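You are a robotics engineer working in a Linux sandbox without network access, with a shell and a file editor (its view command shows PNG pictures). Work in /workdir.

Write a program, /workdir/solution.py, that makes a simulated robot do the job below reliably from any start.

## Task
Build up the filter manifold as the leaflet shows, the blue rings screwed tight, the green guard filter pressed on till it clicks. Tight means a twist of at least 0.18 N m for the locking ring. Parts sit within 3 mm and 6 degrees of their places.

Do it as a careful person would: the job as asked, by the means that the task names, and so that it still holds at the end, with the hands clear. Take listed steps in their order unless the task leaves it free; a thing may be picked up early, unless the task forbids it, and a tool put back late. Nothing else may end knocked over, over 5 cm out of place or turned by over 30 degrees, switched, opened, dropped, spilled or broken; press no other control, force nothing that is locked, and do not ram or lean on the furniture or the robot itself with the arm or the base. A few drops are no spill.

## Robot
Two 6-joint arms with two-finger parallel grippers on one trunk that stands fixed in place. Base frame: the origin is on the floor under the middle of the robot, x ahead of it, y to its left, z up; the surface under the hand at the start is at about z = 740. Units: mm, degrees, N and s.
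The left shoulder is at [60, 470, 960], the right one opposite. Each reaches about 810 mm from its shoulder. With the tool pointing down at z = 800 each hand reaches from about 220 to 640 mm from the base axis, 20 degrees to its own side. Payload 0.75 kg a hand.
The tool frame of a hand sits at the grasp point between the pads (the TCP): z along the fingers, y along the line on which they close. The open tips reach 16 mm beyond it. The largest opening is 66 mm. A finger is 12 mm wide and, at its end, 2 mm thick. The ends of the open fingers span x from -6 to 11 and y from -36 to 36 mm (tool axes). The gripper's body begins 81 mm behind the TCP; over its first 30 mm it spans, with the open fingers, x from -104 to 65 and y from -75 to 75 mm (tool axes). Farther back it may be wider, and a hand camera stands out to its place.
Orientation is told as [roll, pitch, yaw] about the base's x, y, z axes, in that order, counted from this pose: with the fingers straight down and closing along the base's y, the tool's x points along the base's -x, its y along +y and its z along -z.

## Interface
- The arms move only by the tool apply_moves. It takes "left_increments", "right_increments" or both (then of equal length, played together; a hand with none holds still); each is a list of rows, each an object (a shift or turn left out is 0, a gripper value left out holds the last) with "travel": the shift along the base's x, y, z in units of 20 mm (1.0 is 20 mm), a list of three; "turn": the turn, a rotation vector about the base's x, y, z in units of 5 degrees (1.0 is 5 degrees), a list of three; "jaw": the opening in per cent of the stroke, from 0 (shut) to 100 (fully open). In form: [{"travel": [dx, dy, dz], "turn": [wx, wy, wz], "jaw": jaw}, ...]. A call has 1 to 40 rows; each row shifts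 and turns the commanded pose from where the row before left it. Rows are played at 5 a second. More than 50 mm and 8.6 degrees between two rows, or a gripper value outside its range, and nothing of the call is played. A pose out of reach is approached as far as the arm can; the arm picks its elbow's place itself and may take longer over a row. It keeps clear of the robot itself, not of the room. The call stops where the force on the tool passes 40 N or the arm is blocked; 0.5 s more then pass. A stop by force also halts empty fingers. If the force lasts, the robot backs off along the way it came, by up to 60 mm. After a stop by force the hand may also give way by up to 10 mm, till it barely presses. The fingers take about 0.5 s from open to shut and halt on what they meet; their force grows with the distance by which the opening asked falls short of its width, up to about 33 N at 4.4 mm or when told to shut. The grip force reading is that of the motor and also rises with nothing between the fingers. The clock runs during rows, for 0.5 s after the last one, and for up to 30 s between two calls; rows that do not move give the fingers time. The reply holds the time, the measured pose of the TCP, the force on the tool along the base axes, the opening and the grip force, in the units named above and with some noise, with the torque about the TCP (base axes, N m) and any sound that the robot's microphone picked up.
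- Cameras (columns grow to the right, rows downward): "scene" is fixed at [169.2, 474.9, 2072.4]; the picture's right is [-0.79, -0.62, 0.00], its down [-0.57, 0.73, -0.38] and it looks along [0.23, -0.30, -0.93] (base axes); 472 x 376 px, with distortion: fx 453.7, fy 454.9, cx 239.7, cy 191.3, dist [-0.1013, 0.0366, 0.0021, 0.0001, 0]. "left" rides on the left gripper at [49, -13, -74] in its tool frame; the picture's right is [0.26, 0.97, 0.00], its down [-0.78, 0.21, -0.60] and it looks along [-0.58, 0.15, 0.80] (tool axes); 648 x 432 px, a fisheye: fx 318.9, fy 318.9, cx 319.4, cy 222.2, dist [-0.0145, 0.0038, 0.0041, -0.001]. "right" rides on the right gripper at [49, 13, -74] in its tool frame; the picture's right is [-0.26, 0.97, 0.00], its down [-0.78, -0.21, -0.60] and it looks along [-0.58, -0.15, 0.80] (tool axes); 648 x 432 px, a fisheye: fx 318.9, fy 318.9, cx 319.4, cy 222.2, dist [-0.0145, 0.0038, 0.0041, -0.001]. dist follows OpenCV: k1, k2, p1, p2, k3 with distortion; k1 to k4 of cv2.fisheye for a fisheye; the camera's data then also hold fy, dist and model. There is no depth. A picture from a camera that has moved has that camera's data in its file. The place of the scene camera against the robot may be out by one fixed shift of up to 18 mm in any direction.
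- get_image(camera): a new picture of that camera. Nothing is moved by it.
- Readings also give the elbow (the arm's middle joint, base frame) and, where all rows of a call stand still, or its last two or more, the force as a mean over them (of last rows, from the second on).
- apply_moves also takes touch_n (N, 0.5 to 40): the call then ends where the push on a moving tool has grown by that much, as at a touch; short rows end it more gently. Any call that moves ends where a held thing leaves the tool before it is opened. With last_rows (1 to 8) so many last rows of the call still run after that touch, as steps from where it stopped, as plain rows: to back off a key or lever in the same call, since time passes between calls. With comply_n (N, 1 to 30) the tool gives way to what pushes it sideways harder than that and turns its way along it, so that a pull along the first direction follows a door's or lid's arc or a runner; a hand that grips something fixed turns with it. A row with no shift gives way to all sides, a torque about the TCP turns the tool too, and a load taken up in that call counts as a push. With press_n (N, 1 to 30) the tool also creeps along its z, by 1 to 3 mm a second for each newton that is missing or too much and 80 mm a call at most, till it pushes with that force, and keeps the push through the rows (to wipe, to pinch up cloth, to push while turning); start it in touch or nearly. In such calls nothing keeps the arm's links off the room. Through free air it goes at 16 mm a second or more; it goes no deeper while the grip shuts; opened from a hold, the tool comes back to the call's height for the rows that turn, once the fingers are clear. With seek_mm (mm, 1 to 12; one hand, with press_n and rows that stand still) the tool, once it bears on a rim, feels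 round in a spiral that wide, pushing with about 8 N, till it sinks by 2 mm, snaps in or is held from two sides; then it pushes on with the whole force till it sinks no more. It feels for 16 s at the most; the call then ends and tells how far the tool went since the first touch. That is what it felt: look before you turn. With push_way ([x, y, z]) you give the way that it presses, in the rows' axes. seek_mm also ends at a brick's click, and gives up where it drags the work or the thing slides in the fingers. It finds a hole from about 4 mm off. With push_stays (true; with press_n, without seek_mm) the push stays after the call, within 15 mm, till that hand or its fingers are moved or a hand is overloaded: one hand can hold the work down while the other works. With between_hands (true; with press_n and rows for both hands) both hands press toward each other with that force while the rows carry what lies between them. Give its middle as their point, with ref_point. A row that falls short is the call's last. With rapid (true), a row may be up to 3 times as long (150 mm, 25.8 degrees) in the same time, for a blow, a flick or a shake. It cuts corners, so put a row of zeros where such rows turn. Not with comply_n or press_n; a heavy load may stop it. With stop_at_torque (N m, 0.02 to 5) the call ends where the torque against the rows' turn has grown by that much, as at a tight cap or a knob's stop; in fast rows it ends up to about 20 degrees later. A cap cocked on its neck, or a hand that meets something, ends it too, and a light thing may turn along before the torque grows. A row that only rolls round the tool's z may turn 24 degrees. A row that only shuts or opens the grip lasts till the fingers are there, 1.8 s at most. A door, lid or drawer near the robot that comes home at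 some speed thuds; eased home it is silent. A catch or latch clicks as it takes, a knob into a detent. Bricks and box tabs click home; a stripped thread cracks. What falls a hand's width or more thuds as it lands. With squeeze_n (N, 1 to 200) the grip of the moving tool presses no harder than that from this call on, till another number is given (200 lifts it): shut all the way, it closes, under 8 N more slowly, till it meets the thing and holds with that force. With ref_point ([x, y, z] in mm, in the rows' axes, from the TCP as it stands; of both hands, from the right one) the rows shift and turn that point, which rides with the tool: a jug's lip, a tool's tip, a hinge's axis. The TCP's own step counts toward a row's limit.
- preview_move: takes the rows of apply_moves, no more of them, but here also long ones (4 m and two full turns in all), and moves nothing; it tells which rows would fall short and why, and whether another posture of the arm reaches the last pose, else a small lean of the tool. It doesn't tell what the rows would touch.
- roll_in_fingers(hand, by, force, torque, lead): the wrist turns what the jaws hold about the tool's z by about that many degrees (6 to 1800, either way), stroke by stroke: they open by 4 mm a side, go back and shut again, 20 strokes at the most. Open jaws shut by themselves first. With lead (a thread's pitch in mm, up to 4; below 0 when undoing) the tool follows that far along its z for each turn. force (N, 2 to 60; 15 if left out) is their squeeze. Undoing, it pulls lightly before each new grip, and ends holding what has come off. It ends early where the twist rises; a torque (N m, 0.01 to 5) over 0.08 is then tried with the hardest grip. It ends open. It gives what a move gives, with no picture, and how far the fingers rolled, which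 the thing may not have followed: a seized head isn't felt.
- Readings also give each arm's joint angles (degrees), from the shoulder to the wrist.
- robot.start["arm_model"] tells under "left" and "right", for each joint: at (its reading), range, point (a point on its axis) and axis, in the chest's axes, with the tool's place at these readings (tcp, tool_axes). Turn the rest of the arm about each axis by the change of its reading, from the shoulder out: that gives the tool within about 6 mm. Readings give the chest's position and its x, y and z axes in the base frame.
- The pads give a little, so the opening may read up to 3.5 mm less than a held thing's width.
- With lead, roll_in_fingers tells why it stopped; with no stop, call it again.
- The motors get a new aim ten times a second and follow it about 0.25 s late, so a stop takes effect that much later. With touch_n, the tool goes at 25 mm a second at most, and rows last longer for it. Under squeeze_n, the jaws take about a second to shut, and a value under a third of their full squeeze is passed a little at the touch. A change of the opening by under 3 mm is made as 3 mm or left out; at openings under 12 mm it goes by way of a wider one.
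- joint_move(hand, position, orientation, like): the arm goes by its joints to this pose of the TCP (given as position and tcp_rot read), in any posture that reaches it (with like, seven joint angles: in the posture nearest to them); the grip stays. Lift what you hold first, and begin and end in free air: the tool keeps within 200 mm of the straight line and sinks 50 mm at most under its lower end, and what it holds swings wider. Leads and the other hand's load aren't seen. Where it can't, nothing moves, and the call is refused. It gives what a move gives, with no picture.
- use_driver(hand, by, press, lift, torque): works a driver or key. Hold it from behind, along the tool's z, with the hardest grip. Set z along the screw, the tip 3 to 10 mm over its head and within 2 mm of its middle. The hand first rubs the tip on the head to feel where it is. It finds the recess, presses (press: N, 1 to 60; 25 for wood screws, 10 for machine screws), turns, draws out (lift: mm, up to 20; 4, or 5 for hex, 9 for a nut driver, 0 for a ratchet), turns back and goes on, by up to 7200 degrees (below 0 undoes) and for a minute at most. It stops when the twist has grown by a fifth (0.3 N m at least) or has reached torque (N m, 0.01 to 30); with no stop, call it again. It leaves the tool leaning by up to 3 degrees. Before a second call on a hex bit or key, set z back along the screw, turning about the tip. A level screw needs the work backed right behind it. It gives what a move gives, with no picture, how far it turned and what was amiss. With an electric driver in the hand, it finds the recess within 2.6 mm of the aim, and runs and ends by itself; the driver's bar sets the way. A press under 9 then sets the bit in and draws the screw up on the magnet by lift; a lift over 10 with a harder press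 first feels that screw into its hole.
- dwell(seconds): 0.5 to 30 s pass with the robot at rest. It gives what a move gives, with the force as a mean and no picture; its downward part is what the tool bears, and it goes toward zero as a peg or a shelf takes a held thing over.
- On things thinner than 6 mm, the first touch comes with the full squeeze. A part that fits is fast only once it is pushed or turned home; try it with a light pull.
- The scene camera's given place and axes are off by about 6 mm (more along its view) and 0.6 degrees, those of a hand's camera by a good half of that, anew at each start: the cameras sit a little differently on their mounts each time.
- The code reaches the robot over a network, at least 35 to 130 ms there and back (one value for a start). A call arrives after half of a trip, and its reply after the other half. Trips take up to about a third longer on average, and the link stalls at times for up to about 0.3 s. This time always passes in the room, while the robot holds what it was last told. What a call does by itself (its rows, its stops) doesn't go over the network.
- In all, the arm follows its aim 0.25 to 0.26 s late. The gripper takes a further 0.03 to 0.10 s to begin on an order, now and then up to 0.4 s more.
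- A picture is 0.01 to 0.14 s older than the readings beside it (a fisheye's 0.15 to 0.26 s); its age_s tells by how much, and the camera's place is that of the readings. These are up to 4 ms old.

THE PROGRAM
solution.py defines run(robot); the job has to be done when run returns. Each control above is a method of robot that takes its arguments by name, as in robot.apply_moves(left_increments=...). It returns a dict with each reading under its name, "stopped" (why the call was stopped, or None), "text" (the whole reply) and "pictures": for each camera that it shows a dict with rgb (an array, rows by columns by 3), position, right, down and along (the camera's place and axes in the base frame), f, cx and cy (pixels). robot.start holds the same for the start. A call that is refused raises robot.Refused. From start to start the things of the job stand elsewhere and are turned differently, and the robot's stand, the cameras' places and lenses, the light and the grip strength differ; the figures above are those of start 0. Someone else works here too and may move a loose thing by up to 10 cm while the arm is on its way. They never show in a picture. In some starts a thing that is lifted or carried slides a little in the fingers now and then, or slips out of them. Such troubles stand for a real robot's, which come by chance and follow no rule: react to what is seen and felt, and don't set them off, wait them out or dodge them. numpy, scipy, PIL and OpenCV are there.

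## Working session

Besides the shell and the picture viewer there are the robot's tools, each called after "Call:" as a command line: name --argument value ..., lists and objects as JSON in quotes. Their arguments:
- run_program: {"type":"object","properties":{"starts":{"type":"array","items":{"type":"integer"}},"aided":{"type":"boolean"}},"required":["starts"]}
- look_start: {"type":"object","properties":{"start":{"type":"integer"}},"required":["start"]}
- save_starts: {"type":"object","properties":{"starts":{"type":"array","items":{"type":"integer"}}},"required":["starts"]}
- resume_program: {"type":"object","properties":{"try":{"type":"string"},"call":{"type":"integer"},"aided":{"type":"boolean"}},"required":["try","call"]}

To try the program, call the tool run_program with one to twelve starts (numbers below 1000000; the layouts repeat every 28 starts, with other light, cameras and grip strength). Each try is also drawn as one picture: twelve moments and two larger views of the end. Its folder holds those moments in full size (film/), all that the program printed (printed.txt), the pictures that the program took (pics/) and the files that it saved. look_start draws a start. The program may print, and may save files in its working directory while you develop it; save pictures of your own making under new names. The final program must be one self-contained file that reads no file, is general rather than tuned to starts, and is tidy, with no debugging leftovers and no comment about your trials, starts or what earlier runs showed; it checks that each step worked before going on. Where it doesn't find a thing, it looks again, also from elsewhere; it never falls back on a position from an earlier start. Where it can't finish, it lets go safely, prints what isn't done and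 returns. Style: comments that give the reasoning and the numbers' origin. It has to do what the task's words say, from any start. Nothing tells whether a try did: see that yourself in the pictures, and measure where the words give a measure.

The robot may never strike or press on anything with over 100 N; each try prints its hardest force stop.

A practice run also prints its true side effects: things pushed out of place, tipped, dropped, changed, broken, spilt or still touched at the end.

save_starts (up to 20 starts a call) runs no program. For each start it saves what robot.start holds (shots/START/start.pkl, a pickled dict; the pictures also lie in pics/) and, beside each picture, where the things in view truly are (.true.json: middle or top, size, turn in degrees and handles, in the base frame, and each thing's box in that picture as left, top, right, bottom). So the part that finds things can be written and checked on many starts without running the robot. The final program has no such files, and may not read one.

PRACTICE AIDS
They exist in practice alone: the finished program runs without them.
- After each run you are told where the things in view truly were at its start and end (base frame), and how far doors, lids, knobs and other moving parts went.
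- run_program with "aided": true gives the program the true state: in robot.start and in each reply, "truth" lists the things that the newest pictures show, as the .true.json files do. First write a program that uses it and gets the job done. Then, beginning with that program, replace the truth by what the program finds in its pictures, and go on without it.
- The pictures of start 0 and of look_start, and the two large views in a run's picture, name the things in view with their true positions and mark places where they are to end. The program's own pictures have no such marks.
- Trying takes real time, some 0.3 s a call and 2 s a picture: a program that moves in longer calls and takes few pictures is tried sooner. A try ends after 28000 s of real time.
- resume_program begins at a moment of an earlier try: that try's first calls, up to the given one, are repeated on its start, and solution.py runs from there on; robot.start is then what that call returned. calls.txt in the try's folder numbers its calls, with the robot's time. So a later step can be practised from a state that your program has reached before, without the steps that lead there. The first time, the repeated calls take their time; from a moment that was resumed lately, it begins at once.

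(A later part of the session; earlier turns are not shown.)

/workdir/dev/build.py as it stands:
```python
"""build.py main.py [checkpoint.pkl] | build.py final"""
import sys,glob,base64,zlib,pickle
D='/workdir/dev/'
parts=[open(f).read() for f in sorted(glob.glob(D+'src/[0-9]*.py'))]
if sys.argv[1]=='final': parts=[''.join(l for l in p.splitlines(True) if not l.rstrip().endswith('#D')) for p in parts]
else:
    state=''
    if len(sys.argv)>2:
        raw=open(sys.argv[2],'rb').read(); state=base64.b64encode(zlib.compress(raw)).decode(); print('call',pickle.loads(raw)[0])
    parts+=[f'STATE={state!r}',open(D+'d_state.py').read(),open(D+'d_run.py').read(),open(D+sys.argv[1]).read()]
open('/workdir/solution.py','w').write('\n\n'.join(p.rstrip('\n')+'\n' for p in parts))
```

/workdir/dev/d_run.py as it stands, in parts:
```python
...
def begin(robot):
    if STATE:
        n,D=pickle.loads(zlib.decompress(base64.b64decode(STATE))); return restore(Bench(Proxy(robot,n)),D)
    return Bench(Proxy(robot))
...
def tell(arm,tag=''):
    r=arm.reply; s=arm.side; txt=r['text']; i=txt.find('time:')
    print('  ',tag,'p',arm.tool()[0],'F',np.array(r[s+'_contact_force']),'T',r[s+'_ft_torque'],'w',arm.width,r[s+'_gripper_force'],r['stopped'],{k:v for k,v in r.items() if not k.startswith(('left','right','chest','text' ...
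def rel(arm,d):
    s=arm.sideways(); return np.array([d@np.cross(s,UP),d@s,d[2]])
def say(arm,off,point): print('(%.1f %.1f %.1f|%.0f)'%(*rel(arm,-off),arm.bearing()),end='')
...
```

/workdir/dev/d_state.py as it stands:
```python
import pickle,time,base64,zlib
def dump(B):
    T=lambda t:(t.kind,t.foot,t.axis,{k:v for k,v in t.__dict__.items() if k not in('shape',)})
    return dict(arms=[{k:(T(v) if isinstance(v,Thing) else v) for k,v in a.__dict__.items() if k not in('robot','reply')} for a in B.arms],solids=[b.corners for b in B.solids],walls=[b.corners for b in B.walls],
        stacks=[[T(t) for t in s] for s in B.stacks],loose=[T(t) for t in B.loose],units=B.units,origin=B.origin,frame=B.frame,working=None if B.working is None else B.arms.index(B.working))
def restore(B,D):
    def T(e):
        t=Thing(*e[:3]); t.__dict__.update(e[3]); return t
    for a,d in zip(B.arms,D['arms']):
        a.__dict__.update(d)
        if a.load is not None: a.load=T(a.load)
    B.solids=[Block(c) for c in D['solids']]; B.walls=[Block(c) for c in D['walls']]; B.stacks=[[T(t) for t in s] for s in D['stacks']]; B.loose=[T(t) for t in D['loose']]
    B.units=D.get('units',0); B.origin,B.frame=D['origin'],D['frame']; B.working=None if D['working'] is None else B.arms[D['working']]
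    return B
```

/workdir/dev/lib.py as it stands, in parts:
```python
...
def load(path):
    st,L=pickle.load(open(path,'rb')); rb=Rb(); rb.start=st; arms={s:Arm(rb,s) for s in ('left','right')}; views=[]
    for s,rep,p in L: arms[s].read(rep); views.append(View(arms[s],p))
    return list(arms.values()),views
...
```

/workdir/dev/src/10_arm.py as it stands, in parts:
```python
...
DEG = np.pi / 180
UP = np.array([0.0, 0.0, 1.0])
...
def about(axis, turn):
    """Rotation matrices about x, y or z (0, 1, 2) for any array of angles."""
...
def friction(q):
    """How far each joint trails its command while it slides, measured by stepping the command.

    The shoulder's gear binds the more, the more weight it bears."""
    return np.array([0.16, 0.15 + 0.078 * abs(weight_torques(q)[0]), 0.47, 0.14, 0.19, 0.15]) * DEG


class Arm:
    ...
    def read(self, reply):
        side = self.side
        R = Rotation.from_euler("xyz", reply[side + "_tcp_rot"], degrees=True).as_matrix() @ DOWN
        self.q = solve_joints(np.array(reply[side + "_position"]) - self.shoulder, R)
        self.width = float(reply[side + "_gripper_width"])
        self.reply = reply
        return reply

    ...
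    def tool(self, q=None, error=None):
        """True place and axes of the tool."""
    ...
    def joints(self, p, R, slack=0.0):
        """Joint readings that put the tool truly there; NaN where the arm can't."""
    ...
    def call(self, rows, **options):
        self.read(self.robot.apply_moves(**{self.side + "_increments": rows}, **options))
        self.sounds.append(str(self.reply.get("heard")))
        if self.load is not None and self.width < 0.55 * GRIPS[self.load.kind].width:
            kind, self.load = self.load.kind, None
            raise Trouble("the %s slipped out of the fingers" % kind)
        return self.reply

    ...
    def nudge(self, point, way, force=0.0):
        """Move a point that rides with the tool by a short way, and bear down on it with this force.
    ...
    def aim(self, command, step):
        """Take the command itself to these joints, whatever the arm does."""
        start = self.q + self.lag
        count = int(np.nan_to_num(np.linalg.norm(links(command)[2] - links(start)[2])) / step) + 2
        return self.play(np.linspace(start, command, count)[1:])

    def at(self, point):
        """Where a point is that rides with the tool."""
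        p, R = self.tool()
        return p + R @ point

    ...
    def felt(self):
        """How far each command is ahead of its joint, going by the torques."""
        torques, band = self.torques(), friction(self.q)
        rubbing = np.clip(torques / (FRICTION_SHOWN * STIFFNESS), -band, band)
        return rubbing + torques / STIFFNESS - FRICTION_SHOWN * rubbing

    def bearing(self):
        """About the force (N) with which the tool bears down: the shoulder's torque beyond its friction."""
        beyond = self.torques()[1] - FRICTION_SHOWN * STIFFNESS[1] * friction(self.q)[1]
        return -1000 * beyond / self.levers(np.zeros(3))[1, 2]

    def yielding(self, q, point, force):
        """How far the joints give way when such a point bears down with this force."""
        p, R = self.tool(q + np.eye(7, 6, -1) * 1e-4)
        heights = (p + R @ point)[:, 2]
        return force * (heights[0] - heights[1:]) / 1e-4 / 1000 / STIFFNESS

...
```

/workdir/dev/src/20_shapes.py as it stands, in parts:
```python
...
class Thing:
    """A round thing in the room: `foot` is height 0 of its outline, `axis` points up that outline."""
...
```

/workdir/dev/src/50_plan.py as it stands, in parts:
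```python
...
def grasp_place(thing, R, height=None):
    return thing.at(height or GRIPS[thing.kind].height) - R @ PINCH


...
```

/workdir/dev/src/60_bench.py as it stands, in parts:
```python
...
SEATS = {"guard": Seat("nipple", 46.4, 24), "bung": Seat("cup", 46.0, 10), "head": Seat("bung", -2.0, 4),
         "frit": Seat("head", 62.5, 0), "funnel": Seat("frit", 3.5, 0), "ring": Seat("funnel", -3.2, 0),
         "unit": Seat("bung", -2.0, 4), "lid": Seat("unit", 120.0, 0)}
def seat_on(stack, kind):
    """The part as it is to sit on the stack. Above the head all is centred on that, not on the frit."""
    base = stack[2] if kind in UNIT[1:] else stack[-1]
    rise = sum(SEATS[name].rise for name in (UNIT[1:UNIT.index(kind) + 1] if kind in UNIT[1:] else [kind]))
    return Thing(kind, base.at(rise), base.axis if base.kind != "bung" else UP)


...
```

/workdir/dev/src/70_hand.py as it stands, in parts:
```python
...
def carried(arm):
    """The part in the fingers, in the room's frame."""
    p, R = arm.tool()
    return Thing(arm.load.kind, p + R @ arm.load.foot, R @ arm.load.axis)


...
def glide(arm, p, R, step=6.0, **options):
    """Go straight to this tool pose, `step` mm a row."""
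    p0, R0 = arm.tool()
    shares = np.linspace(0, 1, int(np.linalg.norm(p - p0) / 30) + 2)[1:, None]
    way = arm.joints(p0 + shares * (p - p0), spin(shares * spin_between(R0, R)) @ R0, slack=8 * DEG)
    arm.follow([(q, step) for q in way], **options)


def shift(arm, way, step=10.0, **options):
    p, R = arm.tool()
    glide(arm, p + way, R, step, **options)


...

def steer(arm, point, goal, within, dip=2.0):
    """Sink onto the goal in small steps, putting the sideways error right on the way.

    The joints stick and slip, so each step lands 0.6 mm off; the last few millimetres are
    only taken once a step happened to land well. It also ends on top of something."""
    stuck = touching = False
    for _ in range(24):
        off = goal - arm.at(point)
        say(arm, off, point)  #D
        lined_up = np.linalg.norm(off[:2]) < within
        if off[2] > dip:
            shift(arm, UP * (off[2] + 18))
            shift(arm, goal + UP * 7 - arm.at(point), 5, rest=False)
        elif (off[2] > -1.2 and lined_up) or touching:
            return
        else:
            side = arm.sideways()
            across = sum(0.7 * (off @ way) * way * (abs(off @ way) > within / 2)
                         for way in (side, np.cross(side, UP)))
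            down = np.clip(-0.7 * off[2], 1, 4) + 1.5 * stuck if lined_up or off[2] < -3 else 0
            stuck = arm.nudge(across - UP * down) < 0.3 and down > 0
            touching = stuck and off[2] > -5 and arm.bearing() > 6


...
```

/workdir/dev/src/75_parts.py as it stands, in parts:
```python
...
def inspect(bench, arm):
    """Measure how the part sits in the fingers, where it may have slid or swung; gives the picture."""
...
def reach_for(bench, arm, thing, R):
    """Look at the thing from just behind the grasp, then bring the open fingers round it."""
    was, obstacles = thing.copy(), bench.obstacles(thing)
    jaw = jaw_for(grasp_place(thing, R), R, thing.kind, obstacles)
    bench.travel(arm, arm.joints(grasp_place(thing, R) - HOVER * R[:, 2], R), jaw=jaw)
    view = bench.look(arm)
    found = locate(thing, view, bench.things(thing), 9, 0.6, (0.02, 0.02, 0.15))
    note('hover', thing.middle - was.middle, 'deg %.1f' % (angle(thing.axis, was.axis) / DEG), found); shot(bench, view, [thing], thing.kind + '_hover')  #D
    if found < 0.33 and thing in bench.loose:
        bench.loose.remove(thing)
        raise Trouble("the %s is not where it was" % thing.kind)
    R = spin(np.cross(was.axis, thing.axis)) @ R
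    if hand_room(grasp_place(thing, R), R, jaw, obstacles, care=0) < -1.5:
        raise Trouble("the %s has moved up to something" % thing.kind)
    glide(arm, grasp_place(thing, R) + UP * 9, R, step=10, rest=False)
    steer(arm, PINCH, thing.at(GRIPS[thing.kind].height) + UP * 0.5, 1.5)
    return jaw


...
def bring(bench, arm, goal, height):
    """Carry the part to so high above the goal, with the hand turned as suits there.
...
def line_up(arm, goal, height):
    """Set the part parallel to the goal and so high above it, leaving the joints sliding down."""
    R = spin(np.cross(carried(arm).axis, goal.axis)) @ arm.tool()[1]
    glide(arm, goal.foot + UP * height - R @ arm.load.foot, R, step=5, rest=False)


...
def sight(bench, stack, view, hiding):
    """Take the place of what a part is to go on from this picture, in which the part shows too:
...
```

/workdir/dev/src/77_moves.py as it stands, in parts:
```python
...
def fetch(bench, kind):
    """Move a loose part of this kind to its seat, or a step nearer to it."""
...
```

```bash
cd /workdir/dev; cat src/30_vision.py | sed -n 1,214p; sed -n 1,135p src/45_find.py
```

```text
# ----------------------------------------------------------------------------- pictures

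# Hue (OpenCV's 0 to 180) and least saturation of the coloured things.
COLOURS = {"bung": (-6, 9, 125), "funnel": (12, 24, 95), "guard": (52, 78, 105),
           "ring": (103, 118, 115)}


class View:
    """A picture of a hand camera, with the camera's true place."""

    def __init__(self, arm, picture):
        self.arm, self.width, self.rgb = arm, arm.width, picture["rgb"]
        self.smooth = cv2.GaussianBlur(self.rgb, (0, 0), 0.7)
        self.focal = np.array([picture["f"], picture["fy"]], np.float32)
        self.centre = np.array([picture["cx"], picture["cy"]], np.float32)
        self.bend = np.array(picture["dist"], np.float32)
        axes = nearest_rotation(np.array([picture["right"], picture["down"], picture["along"]]).T)
        R = axes @ arm.lens_axes.T
        self.q = solve_joints(np.array(picture["position"]) - R @ arm.lens - arm.shoulder, R)
        self.slack = np.zeros(6)  # this picture's own small departure from the arm's model
        self.place()
        self.overlook([])

    def place(self):
        eye, axes = self.arm.camera(self.q)
        self.eye, self.axes = eye + self.slack[:3], spin(self.slack[3:]) @ axes
        self.tool = self.arm.tool(self.q)

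    def project(self, X):
        Q = (X - self.eye).astype(np.float32) @ self.axes.astype(np.float32)
        r = np.sqrt(Q[..., 0] ** 2 + Q[..., 1] ** 2) + 1e-6
        a = np.arctan2(r, Q[..., 2])
        return Q[..., :2] * (a * self._stretch(np.minimum(a, 1.4)) / r)[..., None] * self.focal + self.centre

    def _stretch(self, a):
        k, s = self.bend, a * a
        return 1 + s * (k[0] + s * (k[1] + s * (k[2] + s * k[3])))

    def rays(self, pixels):
        d = (np.asarray(pixels, float) - self.centre) / self.focal
        a = r = np.linalg.norm(d, axis=-1, keepdims=True) + 1e-9
        for _ in range(3):
            a = r / self._stretch(a)
        return np.concatenate([d * np.sin(a) / r, np.cos(a)], -1) @ self.axes.T

    def on_level(self, pixels, z):
        way = self.rays(pixels)
        return self.eye + way * (z - self.eye[2]) / np.minimum(way[..., 2:], -1e-3)

    def slopes(self, X):
        """Pixels per mm of a shift along the base's axes, (points, 2, 3)."""
        step = np.eye(3)[:, None] * 0.5
        return np.moveaxis(self.project(X + step) - self.project(X - step), 0, -1).astype(float)

    def shows(self, X):
        """Which points lie in the picture and are not behind a finger."""
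        pixels, (p, R) = self.project(X), self.tool
        rows, columns = self.rgb.shape[:2]
        good = ((pixels > 5) & (pixels < (columns - 6, rows - 6))).all(-1)
        good &= np.linalg.norm(pixels - self.centre, axis=-1) < 338  # the fisheye's dark corners
        for block in finger_blocks(round(self.width * 2) / 2):
            good &= ~block.hides((self.eye - p) @ R, (X - p) @ R, margin=0.6)
        return good

    def free(self):
        rows, columns = self.rgb.shape[:2]
        pixels = np.dstack(np.meshgrid(np.arange(1.5, columns, 4), np.arange(1.5, rows, 4)))
        good = self.shows(self.eye + 300 * self.rays(pixels)).astype(np.uint8)
        return cv2.resize(cv2.erode(good, np.ones((2, 2))), (columns, rows),
                          interpolation=cv2.INTER_NEAREST)

    def overlook(self, known):
        """From now on `grain` leaves out these things: the round ones whole, of blocks the edges."""
        self.unexplained, self.grains = self.free.copy(), {}
        for thing in known:
            X = thing.edges(self.eye)[0]
            pixels = np.int32(self.project(X[unit(X - self.eye) @ self.axes[:, 2] > 0.3]).round())
            if isinstance(thing, Thing) and len(pixels):
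                cv2.fillConvexPoly(self.unexplained, cv2.convexHull(pixels), 0)
            cv2.polylines(self.unexplained, np.stack([pixels, pixels], 1), False, 0, 7)

    def grain(self, blur):
        """Per pixel: the edge's direction (as doubled angle) times how clear it is, and if it counts.

        They are kept as bytes, 100 standing for 0."""
        if blur not in self.grains:
            image = cv2.GaussianBlur(self.rgb.astype(np.float32), (0, 0), blur)
            gx, gy = cv2.Sobel(image, -1, 1, 0) / 8, cv2.Sobel(image, -1, 0, 1) / 8
            xx, xy, yy = (cv2.transform(product, np.ones((1, 3))) for product in (gx * gx, gx * gy, gy * gy))
            noise = max(5.0 / blur ** 1.5, 5 * np.median((xx + yy)[::4, ::4][self.free[::4, ::4] > 0]))
            weight = self.unexplained / (xx + yy + noise)
            self.grains[blur] = np.uint8(
                100 * np.dstack([(xx - yy) * weight, 2 * xy * weight, self.unexplained]) + 100.5)
        return self.grains[blur]

    def blobs(self, kind):
        """Patches of the kind's colour: (pixel, place, size against the thing's, wholly seen)."""
        low, high, least = COLOURS[kind]
        hue, saturation, value = cv2.split(cv2.cvtColor(self.smooth, cv2.COLOR_RGB2HSV))
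        mask = ((hue.astype(int) - low) % 180 <= high - low) & (saturation >= least) & (value > 45)
        mask = cv2.morphologyEx(mask.astype(np.uint8), cv2.MORPH_CLOSE, np.ones((3, 3))) & self.free
        inner, shape, found = cv2.erode(self.free, np.ones((5, 5))), SHAPES[kind], []
        for line in cv2.findContours(mask, cv2.RETR_EXTERNAL, cv2.CHAIN_APPROX_NONE)[0]:
            hull = cv2.moments(cv2.convexHull(line))
            if hull["m00"] > 60:
                pixel = np.array([hull["m10"], hull["m01"]]) / hull["m00"]
                place = self.on_level(pixel, TABLE + shape.middle)
                size = np.sqrt(hull["m00"] / np.pi) / self.focal[0] * np.linalg.norm(place - self.eye)
                if on_bench(place):
                    found.append((pixel, place, size / shape.radius,
                                  inner[line[:, 0, 1], line[:, 0, 0]].all()))
        return found

    def match(self, thing, others, reach):
        """Look for the thing's edges within `reach` px across where they should be.

        Gives the edge points, how their pixels move across the edge per mm, the offsets found
        and how far each is to be trusted."""
        X, T = thing.edges(self.eye)
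        seen = self.shows(X)
        way = unit(thing.middle - self.eye)
        for other in others:
            d = other.middle - self.eye
            if (other is not thing and seen.any()
                    and np.linalg.norm(np.cross(d, way)) < other.size + thing.size):
                seen[seen] = ~other.hides(self.eye, X[seen])
        if seen.sum() < 8:
            return None
        X, T = X[seen], T[seen]
        slopes = self.slopes(X)
        along = unit(np.einsum("nij,nj->ni", slopes, T))
        across = along[:, ::-1] * (-1, 1)
        steps = np.arange(-reach - 1, reach + 1.01, 0.5)
        line = self.project(X)[:, None] + across[:, None] * steps[:, None]
        # Three lines side by side: an edge that runs another way fades in their mean.
        colours = sum(cv2.remap(self.smooth, (line + along[:, None] * s).astype(np.float32), None,
                                cv2.INTER_CUBIC) / 3 for s in (-1.5, 0, 1.5))
        rise = np.linalg.norm(colours[:, 2:] - colours[:, :-2], axis=2)
        before, at, after, steps = rise[:, :-2], rise[:, 1:-1], rise[:, 2:], steps[2:-2]
        merit = np.sqrt(at) * np.exp(-0.5 * (steps / (0.8 * reach)) ** 2) * (at >= before) * (at >= after)
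        best = np.arange(len(X)), merit.argmax(1)
        offset = steps[best[1]] + np.clip(0.25 * (after - before)[best]
                                          / ((2 * at - before - after)[best] + 1e-3), -0.3, 0.3)
        trust = np.clip((at[best] - 2.5) / 6, 0, 1) * (merit[best] > 0)
        return X, np.einsum("ni,nij->nj", across, slopes), offset, trust


def on_bench(place):
    """Within the arms' reach in front of the robot."""
    return 180 < place[0] < 860 and abs(place[1]) < 660


def views_of(places, views, count):
    """For each place the nearest views that show it, those that show all round it first."""
    probes = np.reshape(places, (-1, 1, 3)) + [(0, 0, 0), (22, 0, 0), (-22, 0, 0), (0, 22, 0), (0, -22, 0)]
    far = np.array([np.linalg.norm(probes[:, 0] - view.eye, axis=1)
                    / (view.shows(probes).mean(1) + 0.01) ** 2 for view in views]).T
    return [[views[i] for i in row.argsort()[:count] if row[i] < 750] for row in far]


def slide(things, views, offsets, blur=1.0, count=48):
    """How well the pictures' edges agree with each thing at each offset (0 to 1).

    Offsets beyond 25 mm are rough, as the picture is taken to move in step with them."""
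    agreeing, shown = 0, count / 2  # so that a few points can't score high by chance
    for view in views:
        edges = [np.hstack(thing.edges(view.eye)) for thing in things]
        X, T = np.hsplit(np.vstack([rows[np.arange(count) * len(rows) // count] for rows in edges]), 2)
        slopes = view.slopes(X).astype(np.float32)
        x, y = unit(np.einsum("nij,nj->ni", slopes, T)).T
        pixels = (np.float32(offsets) @ slopes.reshape(-1, 3).T).reshape(len(offsets), -1, 2) + view.project(X)
        grain = cv2.remap(view.grain(blur), pixels, None, cv2.INTER_NEAREST, borderValue=(100, 100, 100))
        wanted = np.zeros((len(X), 3, 2), np.float32)
        wanted[:, 0, 0], wanted[:, 1, 0], wanted[:, 2, 1] = y * y - x * x, -2 * x * y, 1
        wanted = wanted.reshape(len(things), -1, 2)
        sums = np.float32(grain.reshape(len(offsets), len(things), -1).swapaxes(0, 1)) @ wanted / 100
        sums -= wanted.sum(1, keepdims=True)
        agreeing, shown = agreeing + sums[..., 0], shown + sums[..., 1]
    return agreeing / shown


def level_grid(half, step):
    line = np.arange(-half, half + 0.01, step)
    return box(line, line, [0])


def fit(thing, views, others=(), spread=(10, 10, 10), tilt=0.2, reaches=(5, 3, 2, 2), frame=np.eye(3)):
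    """Move the thing till its edges lie on those in the pictures; gives the share that do.

    `spread` (mm along the frame's axes) and `tilt` (rad about them) say how sure its present
    pose is."""
    weights = 1 / np.r_[spread, np.broadcast_to(tilt, 3)] ** 2
    both = np.kron(np.eye(2), frame)
    prior, moved = both @ np.diag(weights) @ both.T, np.zeros(6)
    agreeing = count = 0
    for reach in reaches:
        H, g, agreeing, count = prior.copy(), -prior @ moved, 0, 8
        for view in views:
            matched = view.match(thing, others, reach)
            if matched is not None:
                X, slope, offset, trust = matched
                A = np.c_[slope, np.cross(X - thing.middle, slope)]
                # The errors of neighbouring points are alike, so a view counts as 30 at most.
                w = trust / (1 + (offset / (0.45 * reach)) ** 2) ** 2 * min(1, 30 / len(X)) / 0.4 ** 2
                H += A.T @ (A * w[:, None])
                g += A.T @ (w * offset)
                agreeing += (trust * np.exp(-0.5 * (offset / 0.8) ** 2)).sum()
                count += len(X)
        step = np.linalg.solve(H, g)
        thing.move(step[:3], spin(step[3:]))
        moved += step
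    thing.score, thing.seen = agreeing / count, count - 8
    return thing.score
# ----------------------------------------------------------------------------- finding things

CELL, BLUR = 45.0, 1.3  # the search goes by squares of so many mm, at first on edges blurred by so many px
SURE = 0.55  # true things show 0.6 to 0.9 of their edges, chance likenesses 0.5 at most

# The work place as measured in pictures, in mm from the bench under the middle cup: x runs
# away from the robot, y along the manifold away from the nipple.
CUPS, NIPPLE = (-100, 0, 100), -160
BENCH_X, BENCH_Y = (-190, 500), (-600, 600)
FRIT_STAND, POST, RACK_FLOOR = -125, 14.0, 5.7
LEAFLET = 422.0, 307.0


def fixtures(origin, frame):
    """The manifold's body, frit stand and rack, which are screwed down as one set, and the walls."""
    solids = [[(13 * np.cos(a), y, 28 + 13 * np.sin(a)) for a in (np.arange(8) + 0.5) * 45 * DEG
               for y in (-170, 150)],
              box((FRIT_STAND - 18, FRIT_STAND + 18), (-104, 104), (0, 4)),
              box((112, 148), (15, 225), (0, 36)), box((107, 153), (1, 239), (0, RACK_FLOOR))]
    for y in (-140, 140):
        solids += [box((-50, 50), (y - 12, y + 12), (0, 5)), box((-20, 20), (y - 5, y + 5), (0, 48))]
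    for y in (-70, 0, 70):
        solids += [box((FRIT_STAND - 6, FRIT_STAND + 6), (y - 6, y + 6), (0, POST - 0.5))]
    walls = [box((-900, 600), (BENCH_Y[1], 700), (0, 900)), box((380, 600), (-900, 700), (0, 90)),
             box((BENCH_X[1], 600), (-900, 700), (0, 900))]  # the low one stands for the stores there
    return [[Block(origin + np.array(corners) @ frame.T) for corners in part] for part in (solids, walls)]


def best_of(found, keep):
    """The (score, thing) pairs that score highest, leaving out near copies."""
    best = []
    for score, thing in sorted(found, key=lambda entry: -entry[0]):
        if len(best) < keep and not any(np.linalg.norm(thing.middle - other.middle) < 9
                                        and thing.axis @ other.axis > 0.9 for _, other in best):
            best.append((score, thing))
    return best


def candidates(kind, poses, places, views, keep, known=()):
    """The best matches of the kind in these poses (axis, height) round the places.

    Blurred edges forgive the coarse steps of the first pass; the second one is sharp."""
    grid, rough, sharp = level_grid(CELL / 2 - 2.5, 5), [], []
    models = [Thing.around(kind, UP * (TABLE + height), axis) for axis, height in poses]
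    probes = np.array([bulk[np.arange(10) * len(bulk) // 10] for bulk in (model.bulk for model in models)])
    for place, seen_by in zip(places, views_of(places, views, 4)):
        if seen_by:
            things = [Thing(kind, model.foot + place * (1, 1, 0), model.axis) for model in models]
            scores = slide(things, seen_by, grid, BLUR, 32)
            for other in known:
                if other.gap(things[0].middle) < things[0].size + CELL / 2:
                    scores *= other.gap(probes[:, None] + grid[:, None] + place * (1, 1, 0)).min(-1) > -5
            for i in np.argsort(-scores.max(1))[:4]:
                things[i].move(grid[scores[i].argmax()])
                rough.append((scores[i].max(), things[i]))
    rough, grid = [thing for _, thing in best_of(rough, 12 * keep)], level_grid(4.5, 1.5)
    for thing, seen_by in zip(rough, views_of([thing.middle for thing in rough], views, 4)):
        turns = np.radians([-10, -5, 0, 5, 10] if abs(thing.axis[2]) < 0.99 else [0])
        things = [Thing.around(kind, thing.middle, axis) for axis in about(2, turns) @ thing.axis]
        if seen_by:
            scores = slide(things, seen_by, grid)
            i, j = np.unravel_index(scores.argmax(), scores.shape)
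            things[i].move(grid[j])
            sharp.append((scores[i, j], things[i]))
    return [thing for _, thing in best_of(sharp, keep)]


def busy_cells(cells, views):
    """Those squares of the bench that show edges which no known thing accounts for."""
    grid = level_grid(CELL / 2 + 10, 3)

    def share(view, cell):
        grain = cv2.remap(view.grain(BLUR), view.project(cell + grid)[None], None, cv2.INTER_NEAREST,
                          borderValue=(100, 100, 100))[0] / 100 - 1
        return (np.hypot(grain[:, 0], grain[:, 1]) > 0.6).sum() / (grain[:, 2].sum() + 50)

    return [cell for cell, seen_by in zip(cells, views_of(cells, views, 4))
            if seen_by and np.median([share(view, cell) for view in seen_by]) > 0.02]


def blob_places(kind, views):
    places = [place for view in views for _, place, size, _ in view.blobs(kind) if 0.4 < size < 2.0]
    return [np.mean(members, 0) for members in group(places, places, 18)]


def clash(a, b):
    """Whether two things would take up the same room."""
    return b.gap(a.bulk).min() < -3.5 or (isinstance(b, Thing) and a.gap(b.bulk).min() < -3.5)


def refit(thing, views, others, **options):
    return fit(thing, views_of([thing.middle], views, 6)[0], others, **options)


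def find_manifold(views, cells):
    """The cups and the nipple, from any two cups that stand the right way apart."""
    cups = [cup for cup in candidates("cup", [(UP, SHAPES["cup"].middle)], cells, views, 6)
            if refit(cup, views, (), spread=(10, 10, 2), tilt=0.001) > 0.45]
    best, found = 1.0, None
    for (a, b), (ya, yb) in itertools.product(itertools.permutations(cups, 2),
                                              itertools.combinations(CUPS, 2)):
        way = (b.foot - a.foot) * (1, 1, 0) / (yb - ya)
        if abs(np.linalg.norm(way) - 1) < 0.04:
            origin = np.r_[a.foot[:2], TABLE] - way * ya
            seats = [Thing("cup", origin + way * y) for y in CUPS] + [Thing("nipple", origin + way * NIPPLE)]
            score = sum(slide([seat], views_of([seat.middle], views, 6)[0], level_grid(2, 1)).max()
                        for seat in seats)
            if score > best:
                best, found = score, seats
    return found


def find_leaflet(views, pairs):
    """The leaning card behind the work: the plane of its print, then its edges, then its prop."""
    spots = np.vstack([X[np.abs(offset) < 1] for _, _, X, _, offset, _ in crossings(pairs)])
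    spots = spots[(spots[:, 2] > TABLE + 15) & (spots[:, 2] < TABLE + 300) & (np.abs(spots[:, 1]) < 550)]
    normals = np.array([about(2, yaw) @ about(1, -tilt) @ UP for yaw in np.arange(-40, 41, 2) * DEG
                        for tilt in np.arange(50, 81, 2) * DEG])
    counts = np.array([np.bincount(np.clip(-(spots @ normal) / 6 + 200, 0, 500).astype(int), minlength=501)
                       for normal in normals])
    best, layer = np.unravel_index(counts.argmax(), counts.shape)
    normal, depth = normals[best], (199.5 - layer) * 6
    for _ in range(3):
        on = spots[np.abs(spots @ normal - depth) < 4]
        fitted = np.linalg.svd(on - on.mean(0), full_matrices=False)[2][2]
        normal = fitted * np.sign(fitted @ normal)
        depth = on.mean(0) @ normal
    down, along, _ = frame_of(normal).T
    foot = on.mean(0) + down * (TABLE - on[:, 2].mean()) / down[2]
    face = foot + box((-LEAFLET[1], 0), (-LEAFLET[0] / 2, LEAFLET[0] / 2), (-2, 0)) @ frame_of(normal).T
    cards = [Block(face + shift * along) for shift in range(-120, 121, 16)]
    shifts = np.arange(-8, 8, 2.0)[:, None] * along
    best, shift = divmod(slide(cards, views, shifts, count=60).argmax(), len(shifts))
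    face = cards[best].corners + shifts[shift]
    return Block(np.vstack([face, face * (1, 1, 0) + UP * TABLE]))
```

```bash
cd /workdir; head -c 600 runs/020_start0/calls.txt; echo; ls runs/020_start0; cat dev/t_x.py | head -60; grep -il "seek\|felt round\|spiral" runs/*/printed.txt; grep -n "PLACED\|trying\|^end\|GONE\|DONE fetch" runs/034_start33/printed.txt | cut -c1-200 | head -40
```

```text
1 3.0 s apply_moves
2 5.0 s apply_moves
3 5.0 s get_image
4 6.6 s apply_moves
5 6.7 s get_image
6 8.3 s apply_moves
7 8.3 s get_image
8 10.5 s apply_moves
9 10.6 s get_image
10 12.2 s apply_moves
11 12.3 s get_image
12 13.9 s apply_moves
13 13.9 s get_image
14 17.5 s apply_moves
15 17.6 s get_image
16 20.4 s apply_moves
17 20.5 s get_image
18 23.7 s apply_moves
19 23.8 s get_image
20 25.6 s apply_moves
21 25.6 s get_image
22 29.0 s apply_moves
23 30.4 s apply_moves
24 30.5 s get_image
25 32.1 s apply_moves
26 32.1 s get_image
27 33.7 s apply_moves
28 33.8 s get_image
29 36.0 s apply_moves
30 3
calls.txt
film
film.png
printed.txt
solution.py
def choose(B,thing,seat,arm,rise=45.):
    a=grasp_costs(arm,thing,B.obstacles(thing)); goal=Thing(thing.kind,seat)
    b=grasp_costs(arm,goal,B.obstacles(thing),rise); b[np.abs(SLANTS)>GRIPS[thing.kind].slant]=np.inf
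    i=(a.min(1)+b.min(1)+(SLANTS/(30*DEG))**2).argmin(); print(thing.kind,thing.foot,arm.side,'slant',SLANTS[i]/DEG,'turn',TURNS[a[i].argmin()]/DEG,TURNS[b[i].argmin()]/DEG,a[i].min(),b[i].min())
    return SLANTS[i],TURNS[a[i].argmin()],TURNS[b[i].argmin()]
def rel(arm,d):
    s=arm.sideways(); return np.array([d@np.cross(s,UP),d@s,d[2]])
def pick(B,arm,thing,slant,turn):
    p,R=grasp_poses(thing,slant,turn)
    B.travel(arm,arm.joints(p-HOVER*R[:,2],R),jaw=opening(thing.kind))
    v=B.look(arm); f0=thing.foot.copy(); fit(thing,[v],B.things(),spread=(4,4,.5),tilt=.01,reaches=(6,4,2,2)); print('  hover fit',thing.foot-f0,'%.2f'%thing.score); shot(B,v,[thing],thing.kind+'_hover')
    p,R=grasp_poses(thing,slant,turn); goal=p+R@PINCH
    glide(arm,p+UP*9,R,step=10,rest=False); print('  pick',end=''); steer(arm,PINCH,goal+UP*.5,1.5)
    grip(arm,0,GRIPS[thing.kind].squeeze); print(' shut',rel(arm,arm.at(PINCH)-goal),arm.width)
    hold(arm,thing); arm.load.foot[1]-= (arm.load.foot+arm.load.axis*GRIPS[thing.kind].height)[1]; B.loose.remove(thing)
    p,R=arm.tool(); glide(arm,p+UP*45,R,step=10); inspect(B,arm)
def inspect(B,arm,name='held'):
    v=B.look(arm); t=carried(arm); old=arm.load
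    fit(t,[v],(),spread=(3,.5,3),tilt=(.02,.15,.02),frame=arm.tool()[1],reaches=(8,5,3,2,2)); hold(arm,t)
    print('  in hand',name,': foot',arm.load.foot,'d',arm.load.foot-old.foot,'axis d',(arm.load.axis-old.axis)/DEG,'%.2f'%t.score,'w',arm.width); shot(B,v,[t],t.kind+'_'+name); return v
def over(arm,foot,turn=None):
    t=carried(arm); p,R=arm.tool(); R=spin(np.cross(t.axis,UP))@R
    return foot-R@arm.load.foot,R
def bring(B,arm,stack,seat,turn,depth):
    y=grasp_poses(Thing('ring',seat),0.,turn)[1][:,1]; turn=np.arctan2(y[1],y[0])-np.pi/2
    a=arm.load.axis; yy=unit(np.array([0,1.,0])-a*a[1]); Rl=np.array([np.cross(yy,a),yy,a]); R=about(2,turn)@Rl
    p=seat-R@arm.load.foot
    B.travel(arm,arm.joints(p+UP*(depth+28),R)); v=inspect(B,arm,'over')
    top=stack[-1]; f0=top.foot.copy(); c=Thing(top.kind,top.foot,top.axis); fit(c,[v],B.things(top)+[carried(arm)],spread=(1.5,1.5,.3),tilt=.001,reaches=(4,3,2)); print('  target d',c.foot-f0,'%.2f'%c.score)
    shot(B,v,[carried(arm),c],'target'); seat=seat+(c.foot-f0)*(1,1,0)
    p,R=over(arm,seat+UP*(depth+12)); glide(arm,p,R,step=5,rest=False)
    return seat
def enter(arm,seat,depth,clear=3.,tol=.6,spiral=True):
    f=arm.load.foot; rim=seat+UP*depth
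    print('  steer',end=''); steer(arm,f,rim+UP*2,tol,dip=1.5); print('\n  sink',end='')
    if sink(arm,f,rim-UP*clear)<.5: print(' in'); return True
    print('\n   spiral',end=''); c=np.zeros(3); off=(rim-arm.at(f))*(1,1,0)
    for k in range(24*spiral):
        a=k*np.pi/2.6; n=off+(1.5+.25*k)*np.array([np.cos(a),np.sin(a),0]); arm.nudge(n-c); c=n; say(arm,rim-arm.at(f),f)
        if (arm.at(f)-rim)[2]<-clear: arm.nudge(off-c); print(' in'); return True
    print(' blocked'); return False
def release(B,arm,stack,seat):
    arm.aim(arm.q,8)
    t=carried(arm); print('  relaxed foot-seat',t.foot-seat,'axis',t.axis/DEG); grip(arm,opening(t.kind)); arm.load=None; print('  opened',arm.tool()[0])
    p,R=arm.tool(); glide(arm,p-R[:,2]*HOVER,R,step=10); v=B.look(arm); t.axis=UP
    fit(t,[v],B.things(),spread=(1,1,6),tilt=.05,reaches=(6,4,2,2)); print('  placed foot-seat',t.foot-seat,'axis',t.axis/DEG,'%.2f'%t.score); stack.append(t); shot(B,v,stack,t.kind+'_placed')
def nearest(B,kind,xy): return min([t for t in B.loose if t.kind==kind],key=lambda t:np.linalg.norm(t.foot[:2]-xy))
def push(arm,seat,forces):
    f=arm.load.foot; R=arm.tool()[1]; xy=arm.at(f)[:2]
    for n in forces:
        here=arm.at(f); press(arm,f,np.r_[xy,max(seat[2],here[2]-10)],R,n); r=arm.reply; txt=r['text']
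        print('  push',n,rel(arm,arm.at(f)-seat),'F',rel(arm,np.array(r[arm.side+'_contact_force'])),'axis',rel(arm,carried(arm).axis)[:2]/DEG,txt[:txt.find('time:')].replace('\n',' ')[:100],{k:v for k,v in r.items() if not k.startswith(('left','right','chest','text','time','pictures','stop','truth'))})
        if r['stopped']: break
def turned(p,R,c,a):
    S=about(2,a); return c+S@(p-c),S@R
def truth(B,cam='left',at=(489,95)):
    r=B.robot.get_image(camera=cam); out={}
    for e in r.get('truth',[]):
        c=e['centre']
        if np.hypot(c[0]-at[0],c[1]-at[1])<15: out[e['name'].split()[-1]]=e
runs/028_start0/printed.txt
36:PLACED guard [0.7 0.7 0.2] deg 2.7 0.74
37:== DONE fetch guard call 93 t 161.8 cpu 36
43:trying again: the fingers did not get the bung right
54:PLACED bung [ 4.9 -0.9  1.9] deg 4.2 0.52
55:trying again: the bung sits askew
64:PLACED bung [ 1.  -0.5 -1.5] deg 0.1 0.77
65:== DONE fetch bung call 165 t 257.0 cpu 42
76:PLACED head [-1.2 -0.2  0.3] deg 1.6 0.70
77:== DONE fetch head call 200 t 296.2 cpu 45
85:PLACED frit [ 0.4  0.2 -0.3] deg 2.4 0.85
86:== DONE fetch frit call 225 t 327.7 cpu 48
96:PLACED funnel [-1.   0.   1.4] deg 0.8 0.79
97:== DONE fetch funnel call 251 t 357.6 cpu 50
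110:PLACED ring [-0.7  0.3  1.8] deg 1.9 0.72
111:== DONE fetch ring call 291 t 400.6 cpu 52
120:GONE 2.92 0.65 0.36 [393.9 194.6 843.6] [391.7 192.9 849.8]
136:PLACED unit [ 0.6 -0.8  0.8] deg 0.5 0.50
146:PLACED lid [ 0.5 -0.9 -0.5] deg 2.1 0.57
147:== DONE fetch lid call 420 t 611.5 cpu 56
```

```bash
cd /workdir; grep -l "seek_mm" runs/*/solution.py; grep -l "press_n" runs/*/solution.py; grep -l "touch_n" runs/*/solution.py;  grep -l "roll_in" runs/*/solution.py; ls runs/034_start33/ck_* runs/034_start36/ck_* runs/034_start39/ck_* runs/034_start40/ck_* | tr '\n' ' '
```

```text
runs/013_start0/solution.py
runs/014_start0/solution.py
runs/015_start0/solution.py
runs/016_start0/solution.py
runs/017_start0/solution.py
runs/018_start0/solution.py
runs/013_start0/solution.py
runs/014_start0/solution.py
runs/015_start0/solution.py
runs/016_start0/solution.py
runs/017_start0/solution.py
runs/018_start0/solution.py
runs/009_start0/solution.py
runs/034_start33/ck_165.pkl runs/034_start33/ck_200.pkl runs/034_start33/ck_225.pkl runs/034_start33/ck_251.pkl runs/034_start33/ck_291.pkl runs/034_start33/ck_333.pkl runs/034_start33/ck_395.pkl runs/034_start33/ck_420.pkl runs/034_start33/ck_51.pkl runs/034_start33/ck_93.pkl runs/034_start36/ck_139.pkl runs/034_start36/ck_328.pkl runs/034_start36/ck_51.pkl runs/034_start36/ck_78.pkl runs/034_start39/ck_51.pkl runs/034_start40/ck_123.pkl runs/034_start40/ck_181.pkl runs/034_start40/ck_51.pkl 
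```

```bash
cd /workdir; for r in 013 016 018; do echo == $r; grep -n "seek_mm\|press_n" runs/${r}_start0/solution.py | cut -c1-260; grep -i -n "seek\|sank\|felt\|spiral\|since" runs/${r}_start0/printed.txt | cut -c1-420 | head -8; done
```

```text
== 013
1325:    o=dict(seek_mm=seek) if seek else {}
1326:    arm.call([{}]*rows,press_n=n,push_way=[0,0,-1],**o); arm.lag*=0; tell(arm,f'push {n} {seek}'); print('     foot',carried(arm).foot,'t',arm.reply['time'])
== 016
1325:    o=dict(seek_mm=seek) if seek else {}
1326:    arm.call([{}]*rows,press_n=n,push_way=[0,0,-1],**o); arm.lag*=0; tell(arm,f'push {n} {seek}'); print('     foot',carried(arm).foot,'t',arm.reply['time'])
== 018
1325:    o=dict(seek_mm=seek) if seek else {}
1326:    arm.call([{}]*rows,press_n=n,push_way=[0,0,-1],**o); arm.lag*=0; tell(arm,f'push {n} {seek}'); print('     foot',carried(arm).foot,'t',arm.reply['time'])
```

```bash
cd /workdir; for r in 013 014 015 016 017 018; do echo == $r; grep -A1 "push " runs/${r}_start0/printed.txt | cut -c1-420 | head -8; done
```

```text
== 013
   push 6 None p [491.8 -64.3 831.5] F [-4.4 -4.   8.9] T [-0.34, 0.31, 0.11] w 42.2 32.9 None {} 
     foot [490.6 -65.3 799. ] t 162.8
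   push 14 None p [494.1 -60.7 830. ] F [-4.4 -2.9 14.1] T [-0.29, 0.47, 0.06] w 42.2 32.5 None {} 
     foot [493.2 -61.2 797.5] t 164.4
   push 22 None p [496.8 -54.5 824.8] F [ 0.5  1.5 15.4] T [-0.24, 0.41, 0.01] w 42.2 33.0 None {} 
     foot [496.7 -54.3 792.2] t 165.9
   push 30 None p [498.1 -48.1 809.5] F [-5.1 -3.3 25.8] T [-0.15, 0.7, 0.3] w 42.0 32.9 None {} 
     foot [498.5 -47.6 776.9] t 167.5
== 014
== 015
== 016
== 017
== 018
```

```bash
cd /workdir/dev; python3 - <<'E'
s=open('src/70_hand.py').read()
i=s.index('def steer(')
s=s[:i]+'''def steer(arm, point, goal, within, dip=1.5):
    """Bring a point down onto the goal in short steps, lining it up on the way.

    The joints stick and slip, so each step lands about a millimetre off; the last bit is only
    taken once a step has landed well. It may end `dip` mm too low, or on top of something."""
    for _ in range(14):
        off = goal - arm.at(point)
        say(arm, off, point)  #D
        lined_up, touching = np.linalg.norm(off[:2]) < within, arm.bearing() > 4
        if lined_up and (-1.5 < off[2] < dip or touching):
            return
        rise = 0.75 * off[2] if lined_up else 0.7 * (off[2] + 1.5)
        arm.nudge(point, np.r_[0.9 * off[:2], max(rise, 1) if touching else rise])


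def sink(arm, point, goal, force, stride=5.0, guided=False):
    """Go down till the point is at the goal's height or is held up against this force; gives
    how far it stays above. A part that is guided by a hole is left to find its own way."""
    push = 0
    for _ in range(20):
        off = goal - arm.at(point)
        say(arm, off, point)  #D
        if off[2] > -0.7:
            break
        step = np.clip(-off[2], 2, stride)
        arm.nudge(point, np.r_[off[:2] * (0.3 if guided else 0.8), -step], push)
        if goal[2] - arm.at(point)[2] - off[2] > 0.3 * step:
            push = max(0, push - 1.5)
        elif push < force:
            push = min(push + 3, force)
        elif arm.bearing() > force / 2:
            break
    return arm.at(point)[2] - goal[2]


def feel_in(arm, point, goal):
    """Try places round the goal with a part that is held up on a rim; gives whether it sank in."""
    for k in range(14):
        place = goal + (0.9 + 0.14 * k) * min(k, 1) * about(2, 137.5 * DEG * k)[:, 0]
        arm.nudge(point, (place - arm.at(point)) * (1, 1, 0) + UP * 0.5)
        say(arm, goal - arm.at(point), point)  #D
        arm.nudge(point, (place - arm.at(point)) * (1, 1, 0) - UP * 4, 2)
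        say(arm, goal - arm.at(point), point)  #D
        if arm.at(point)[2] < goal[2] + 0.5:
            return True
    return False


def press(arm, point, goal, force):
    """Push straight down at the goal: each joint is told to go as much further as it will yield."""
    R = arm.tool()[1]
    q, deeper = arm.joints(goal - R @ point - np.outer((0, 2), UP), R, slack=1)
    lead = 0.75 * friction(q) * np.clip((deeper - q) / (0.15 * DEG), -1, 1)
    arm.aim(q + lead + arm.yielding(q, point, force), 4)
    say(arm, goal - arm.at(point), point)  #D
'''
open('src/70_hand.py','w').write(s)
s=open('src/75_parts.py').read()
s=s.replace("glide(arm, grasp_place(thing, R) + UP * 9, R, step=10, rest=False)","glide(arm, grasp_place(thing, R) + UP * 12, R, step=10, rest=False)")
open('src/75_parts.py','w').write(s)
E
cat > t_seek.py <<'E'
def run(robot):
    B=begin(robot); rng=np.random.default_rng(1)
    import sys
    me=sys.modules[__name__] if __name__ in sys.modules else None
    def test(bench,arm,stack):
        free = stack[-1].shape.top - SEATS['head'].rise
        bring(bench, arm, seat_on(stack, 'head'), free + 28); S=[]
        for k in range(12):
            view=inspect(bench,arm); sight(bench, stack, view, [carried(arm)])
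            goal, foot = seat_on(stack, 'head'), arm.load.foot; mouth=goal.at(free)
            d=about(2,(k//2)*1.1)[:,0]*2.5*(k>1); print('TRIAL',k,rel(arm,d)); t0=B.robot.t
            line_up(arm, Thing('head', mouth+d, goal.axis), 16); steer(arm,foot,mouth+d+UP*2,.8,dip=4); print('\n sink',end='')
            ok=sink(arm,foot,mouth+d-UP*5,3)<1.5; t1=B.robot.t; how='direct'
            if not ok:
                print('\n search',end='')
                if k%2: ok=feel_in(arm,foot,mouth+d-UP*4); how='own'
                else:
                    r=arm.call([{}]*3,press_n=8,seek_mm=5,push_way=[0,0,-1]); arm.lag=arm.felt(); how='seek'; tell(arm); say(arm,mouth-arm.at(foot),foot); ok=arm.at(foot)[2]<mouth[2]-4
            t2=B.robot.t
            if ok: print('\n home',end=''); sink(arm,foot,goal.foot-UP*2,5,9,True); say(arm,goal.foot-arm.at(foot),foot)
            print(); S.append((k,how,ok,round(t1-t0),round(t2-t1),round(B.robot.t-t2),rel(arm,arm.at(foot)-goal.foot)))
            arm.aim(arm.q, 8); shift(arm, UP * (goal.foot[2] + free + 28 - carried(arm).foot[2]), 6)
        print(' '*2000); [print(*s) for s in S]; raise KeyboardInterrupt
    globals()['mount']=test
    try: fetch(B,'head')
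    except KeyboardInterrupt: pass
E
python3 build.py t_seek.py ../runs/034_start33/ck_165.pkl
```

```text
call 165
```

Call:
resume_program --try "034_start33" --call 165

```text
start 33: the program ran to its end; ended at 464 s after 194 calls; force stops 0; side effects: mf head1 is still touched; picture: runs/040_start33/film.png
truly, at the start (base frame, mm): rubber bung middle [670.0, 346.0, 754.0], turned 16.0 degrees; filter head middle [454.0, 46.0, 773.0], turned -10.0 degrees; frit disc middle [264.0, 165.0, 757.0], turned -90.0 degrees; filter funnel middle [307.0, 79.0, 771.0], turned -46.0 degrees; funnel lid middle [275.0, -112.0, 752.0], turned 7.0 degrees; rubber bung middle [445.0, 140.0, 754.0], turned -158.0 degrees; filter head middle [343.0, 253.0, 773.0], turned 93.0 degrees; frit disc middle [263.0, 81.0, 755.0], turned -88.0 degrees; filter funnel middle [335.0, -192.0, 771.0], turned -109.0 degrees; funnel lid middle [328.0, -282.0, 752.0], turned 148.0 degrees; rubber bung middle [334.0, 547.0, 754.0], turned 177.0 degrees; filter head middle [565.0, 194.0, 773.0], turned 43.0 degrees; frit disc middle [264.0, 25.0, 757.0], turned -90.0 degrees; filter funnel middle [513.0, -65.0, 771.0], turned 117.0 degrees; funnel lid middle [526.0, -177.0, 752.0], turned 100.0 degrees; locking ring middle [313.0, 405.0, 748.0], turned 46.0 degrees
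truly, at the end (base frame, mm): rubber bung middle [670.0, 346.0, 754.0], turned 16.0 degrees; filter head middle [454.0, 46.0, 773.0], turned -10.0 degrees; frit disc middle [264.0, 165.0, 757.0], turned -90.0 degrees; filter funnel middle [307.0, 79.0, 771.0], turned -46.0 degrees; funnel lid middle [275.0, -112.0, 752.0], turned 7.0 degrees; rubber bung middle [445.0, 140.0, 754.0], turned -158.0 degrees; filter head middle [392.0, 190.0, 872.0], turned 84.0 degrees; frit disc middle [263.0, 81.0, 755.0], turned -88.0 degrees; filter funnel middle [335.0, -192.0, 771.0], turned -109.0 degrees; funnel lid middle [328.0, -282.0, 752.0], turned 148.0 degrees; rubber bung middle [389.0, 194.0, 800.0], turned 119.0 degrees; filter head middle [565.0, 194.0, 773.0], turned 43.0 degrees; frit disc middle [264.0, 25.0, 757.0], turned -90.0 degrees; locking ring middle [313.0, 405.0, 748.0], turned 46.0 degrees; locking ring middle [424.0, 336.0, 748.0], turned -138.0 degrees; locking ring middle [585.0, 505.0, 748.0], turned -60.0 degrees
.2|5)(-0.3 -0.2 3.2|7)(-0.1 -0.3 3.1|11)(-0.0 -0.3 1.1|11)
                                                                                                                                                                                                                                                                                                                                                                                                                                                                                                                                                                                                                                                                                                                                                                                                                                                                                                                                                                                                                                                                                                                                                                                                                                                                                                                                       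                                                                                                                                                                                                                                                                                                                                                                                                                                                                                                                                                                                                                                                                                                                                         
0 direct True 7 0 5 [-0.5 -0.9  0.3]
1 direct True 5 0 6 [ 0.6 -0.1  0.5]
2 direct True 6 0 6 [0.5 0.3 1. ]
3 direct True 7 0 5 [0.6 0.9 0.9]
4 direct True 7 0 6 [-1.6  0.3  0.9]
5 direct True 7 0 6 [-0.4 -0.2  0.9]
6 direct True 5 0 6 [-1.5 -1.1  1.2]
7 direct True 5 0 6 [ 0.5 -0.6  1.3]
8 direct True 6 0 5 [ 0.7 -1.1  1.1]
9 direct True 8 0 6 [ 0.3 -0.8  1.3]
10 direct True 6 0 6 [ 3.1 -0.3  2. ]
11 direct True 5 0 6 [-0.  -0.3  1.1]
```

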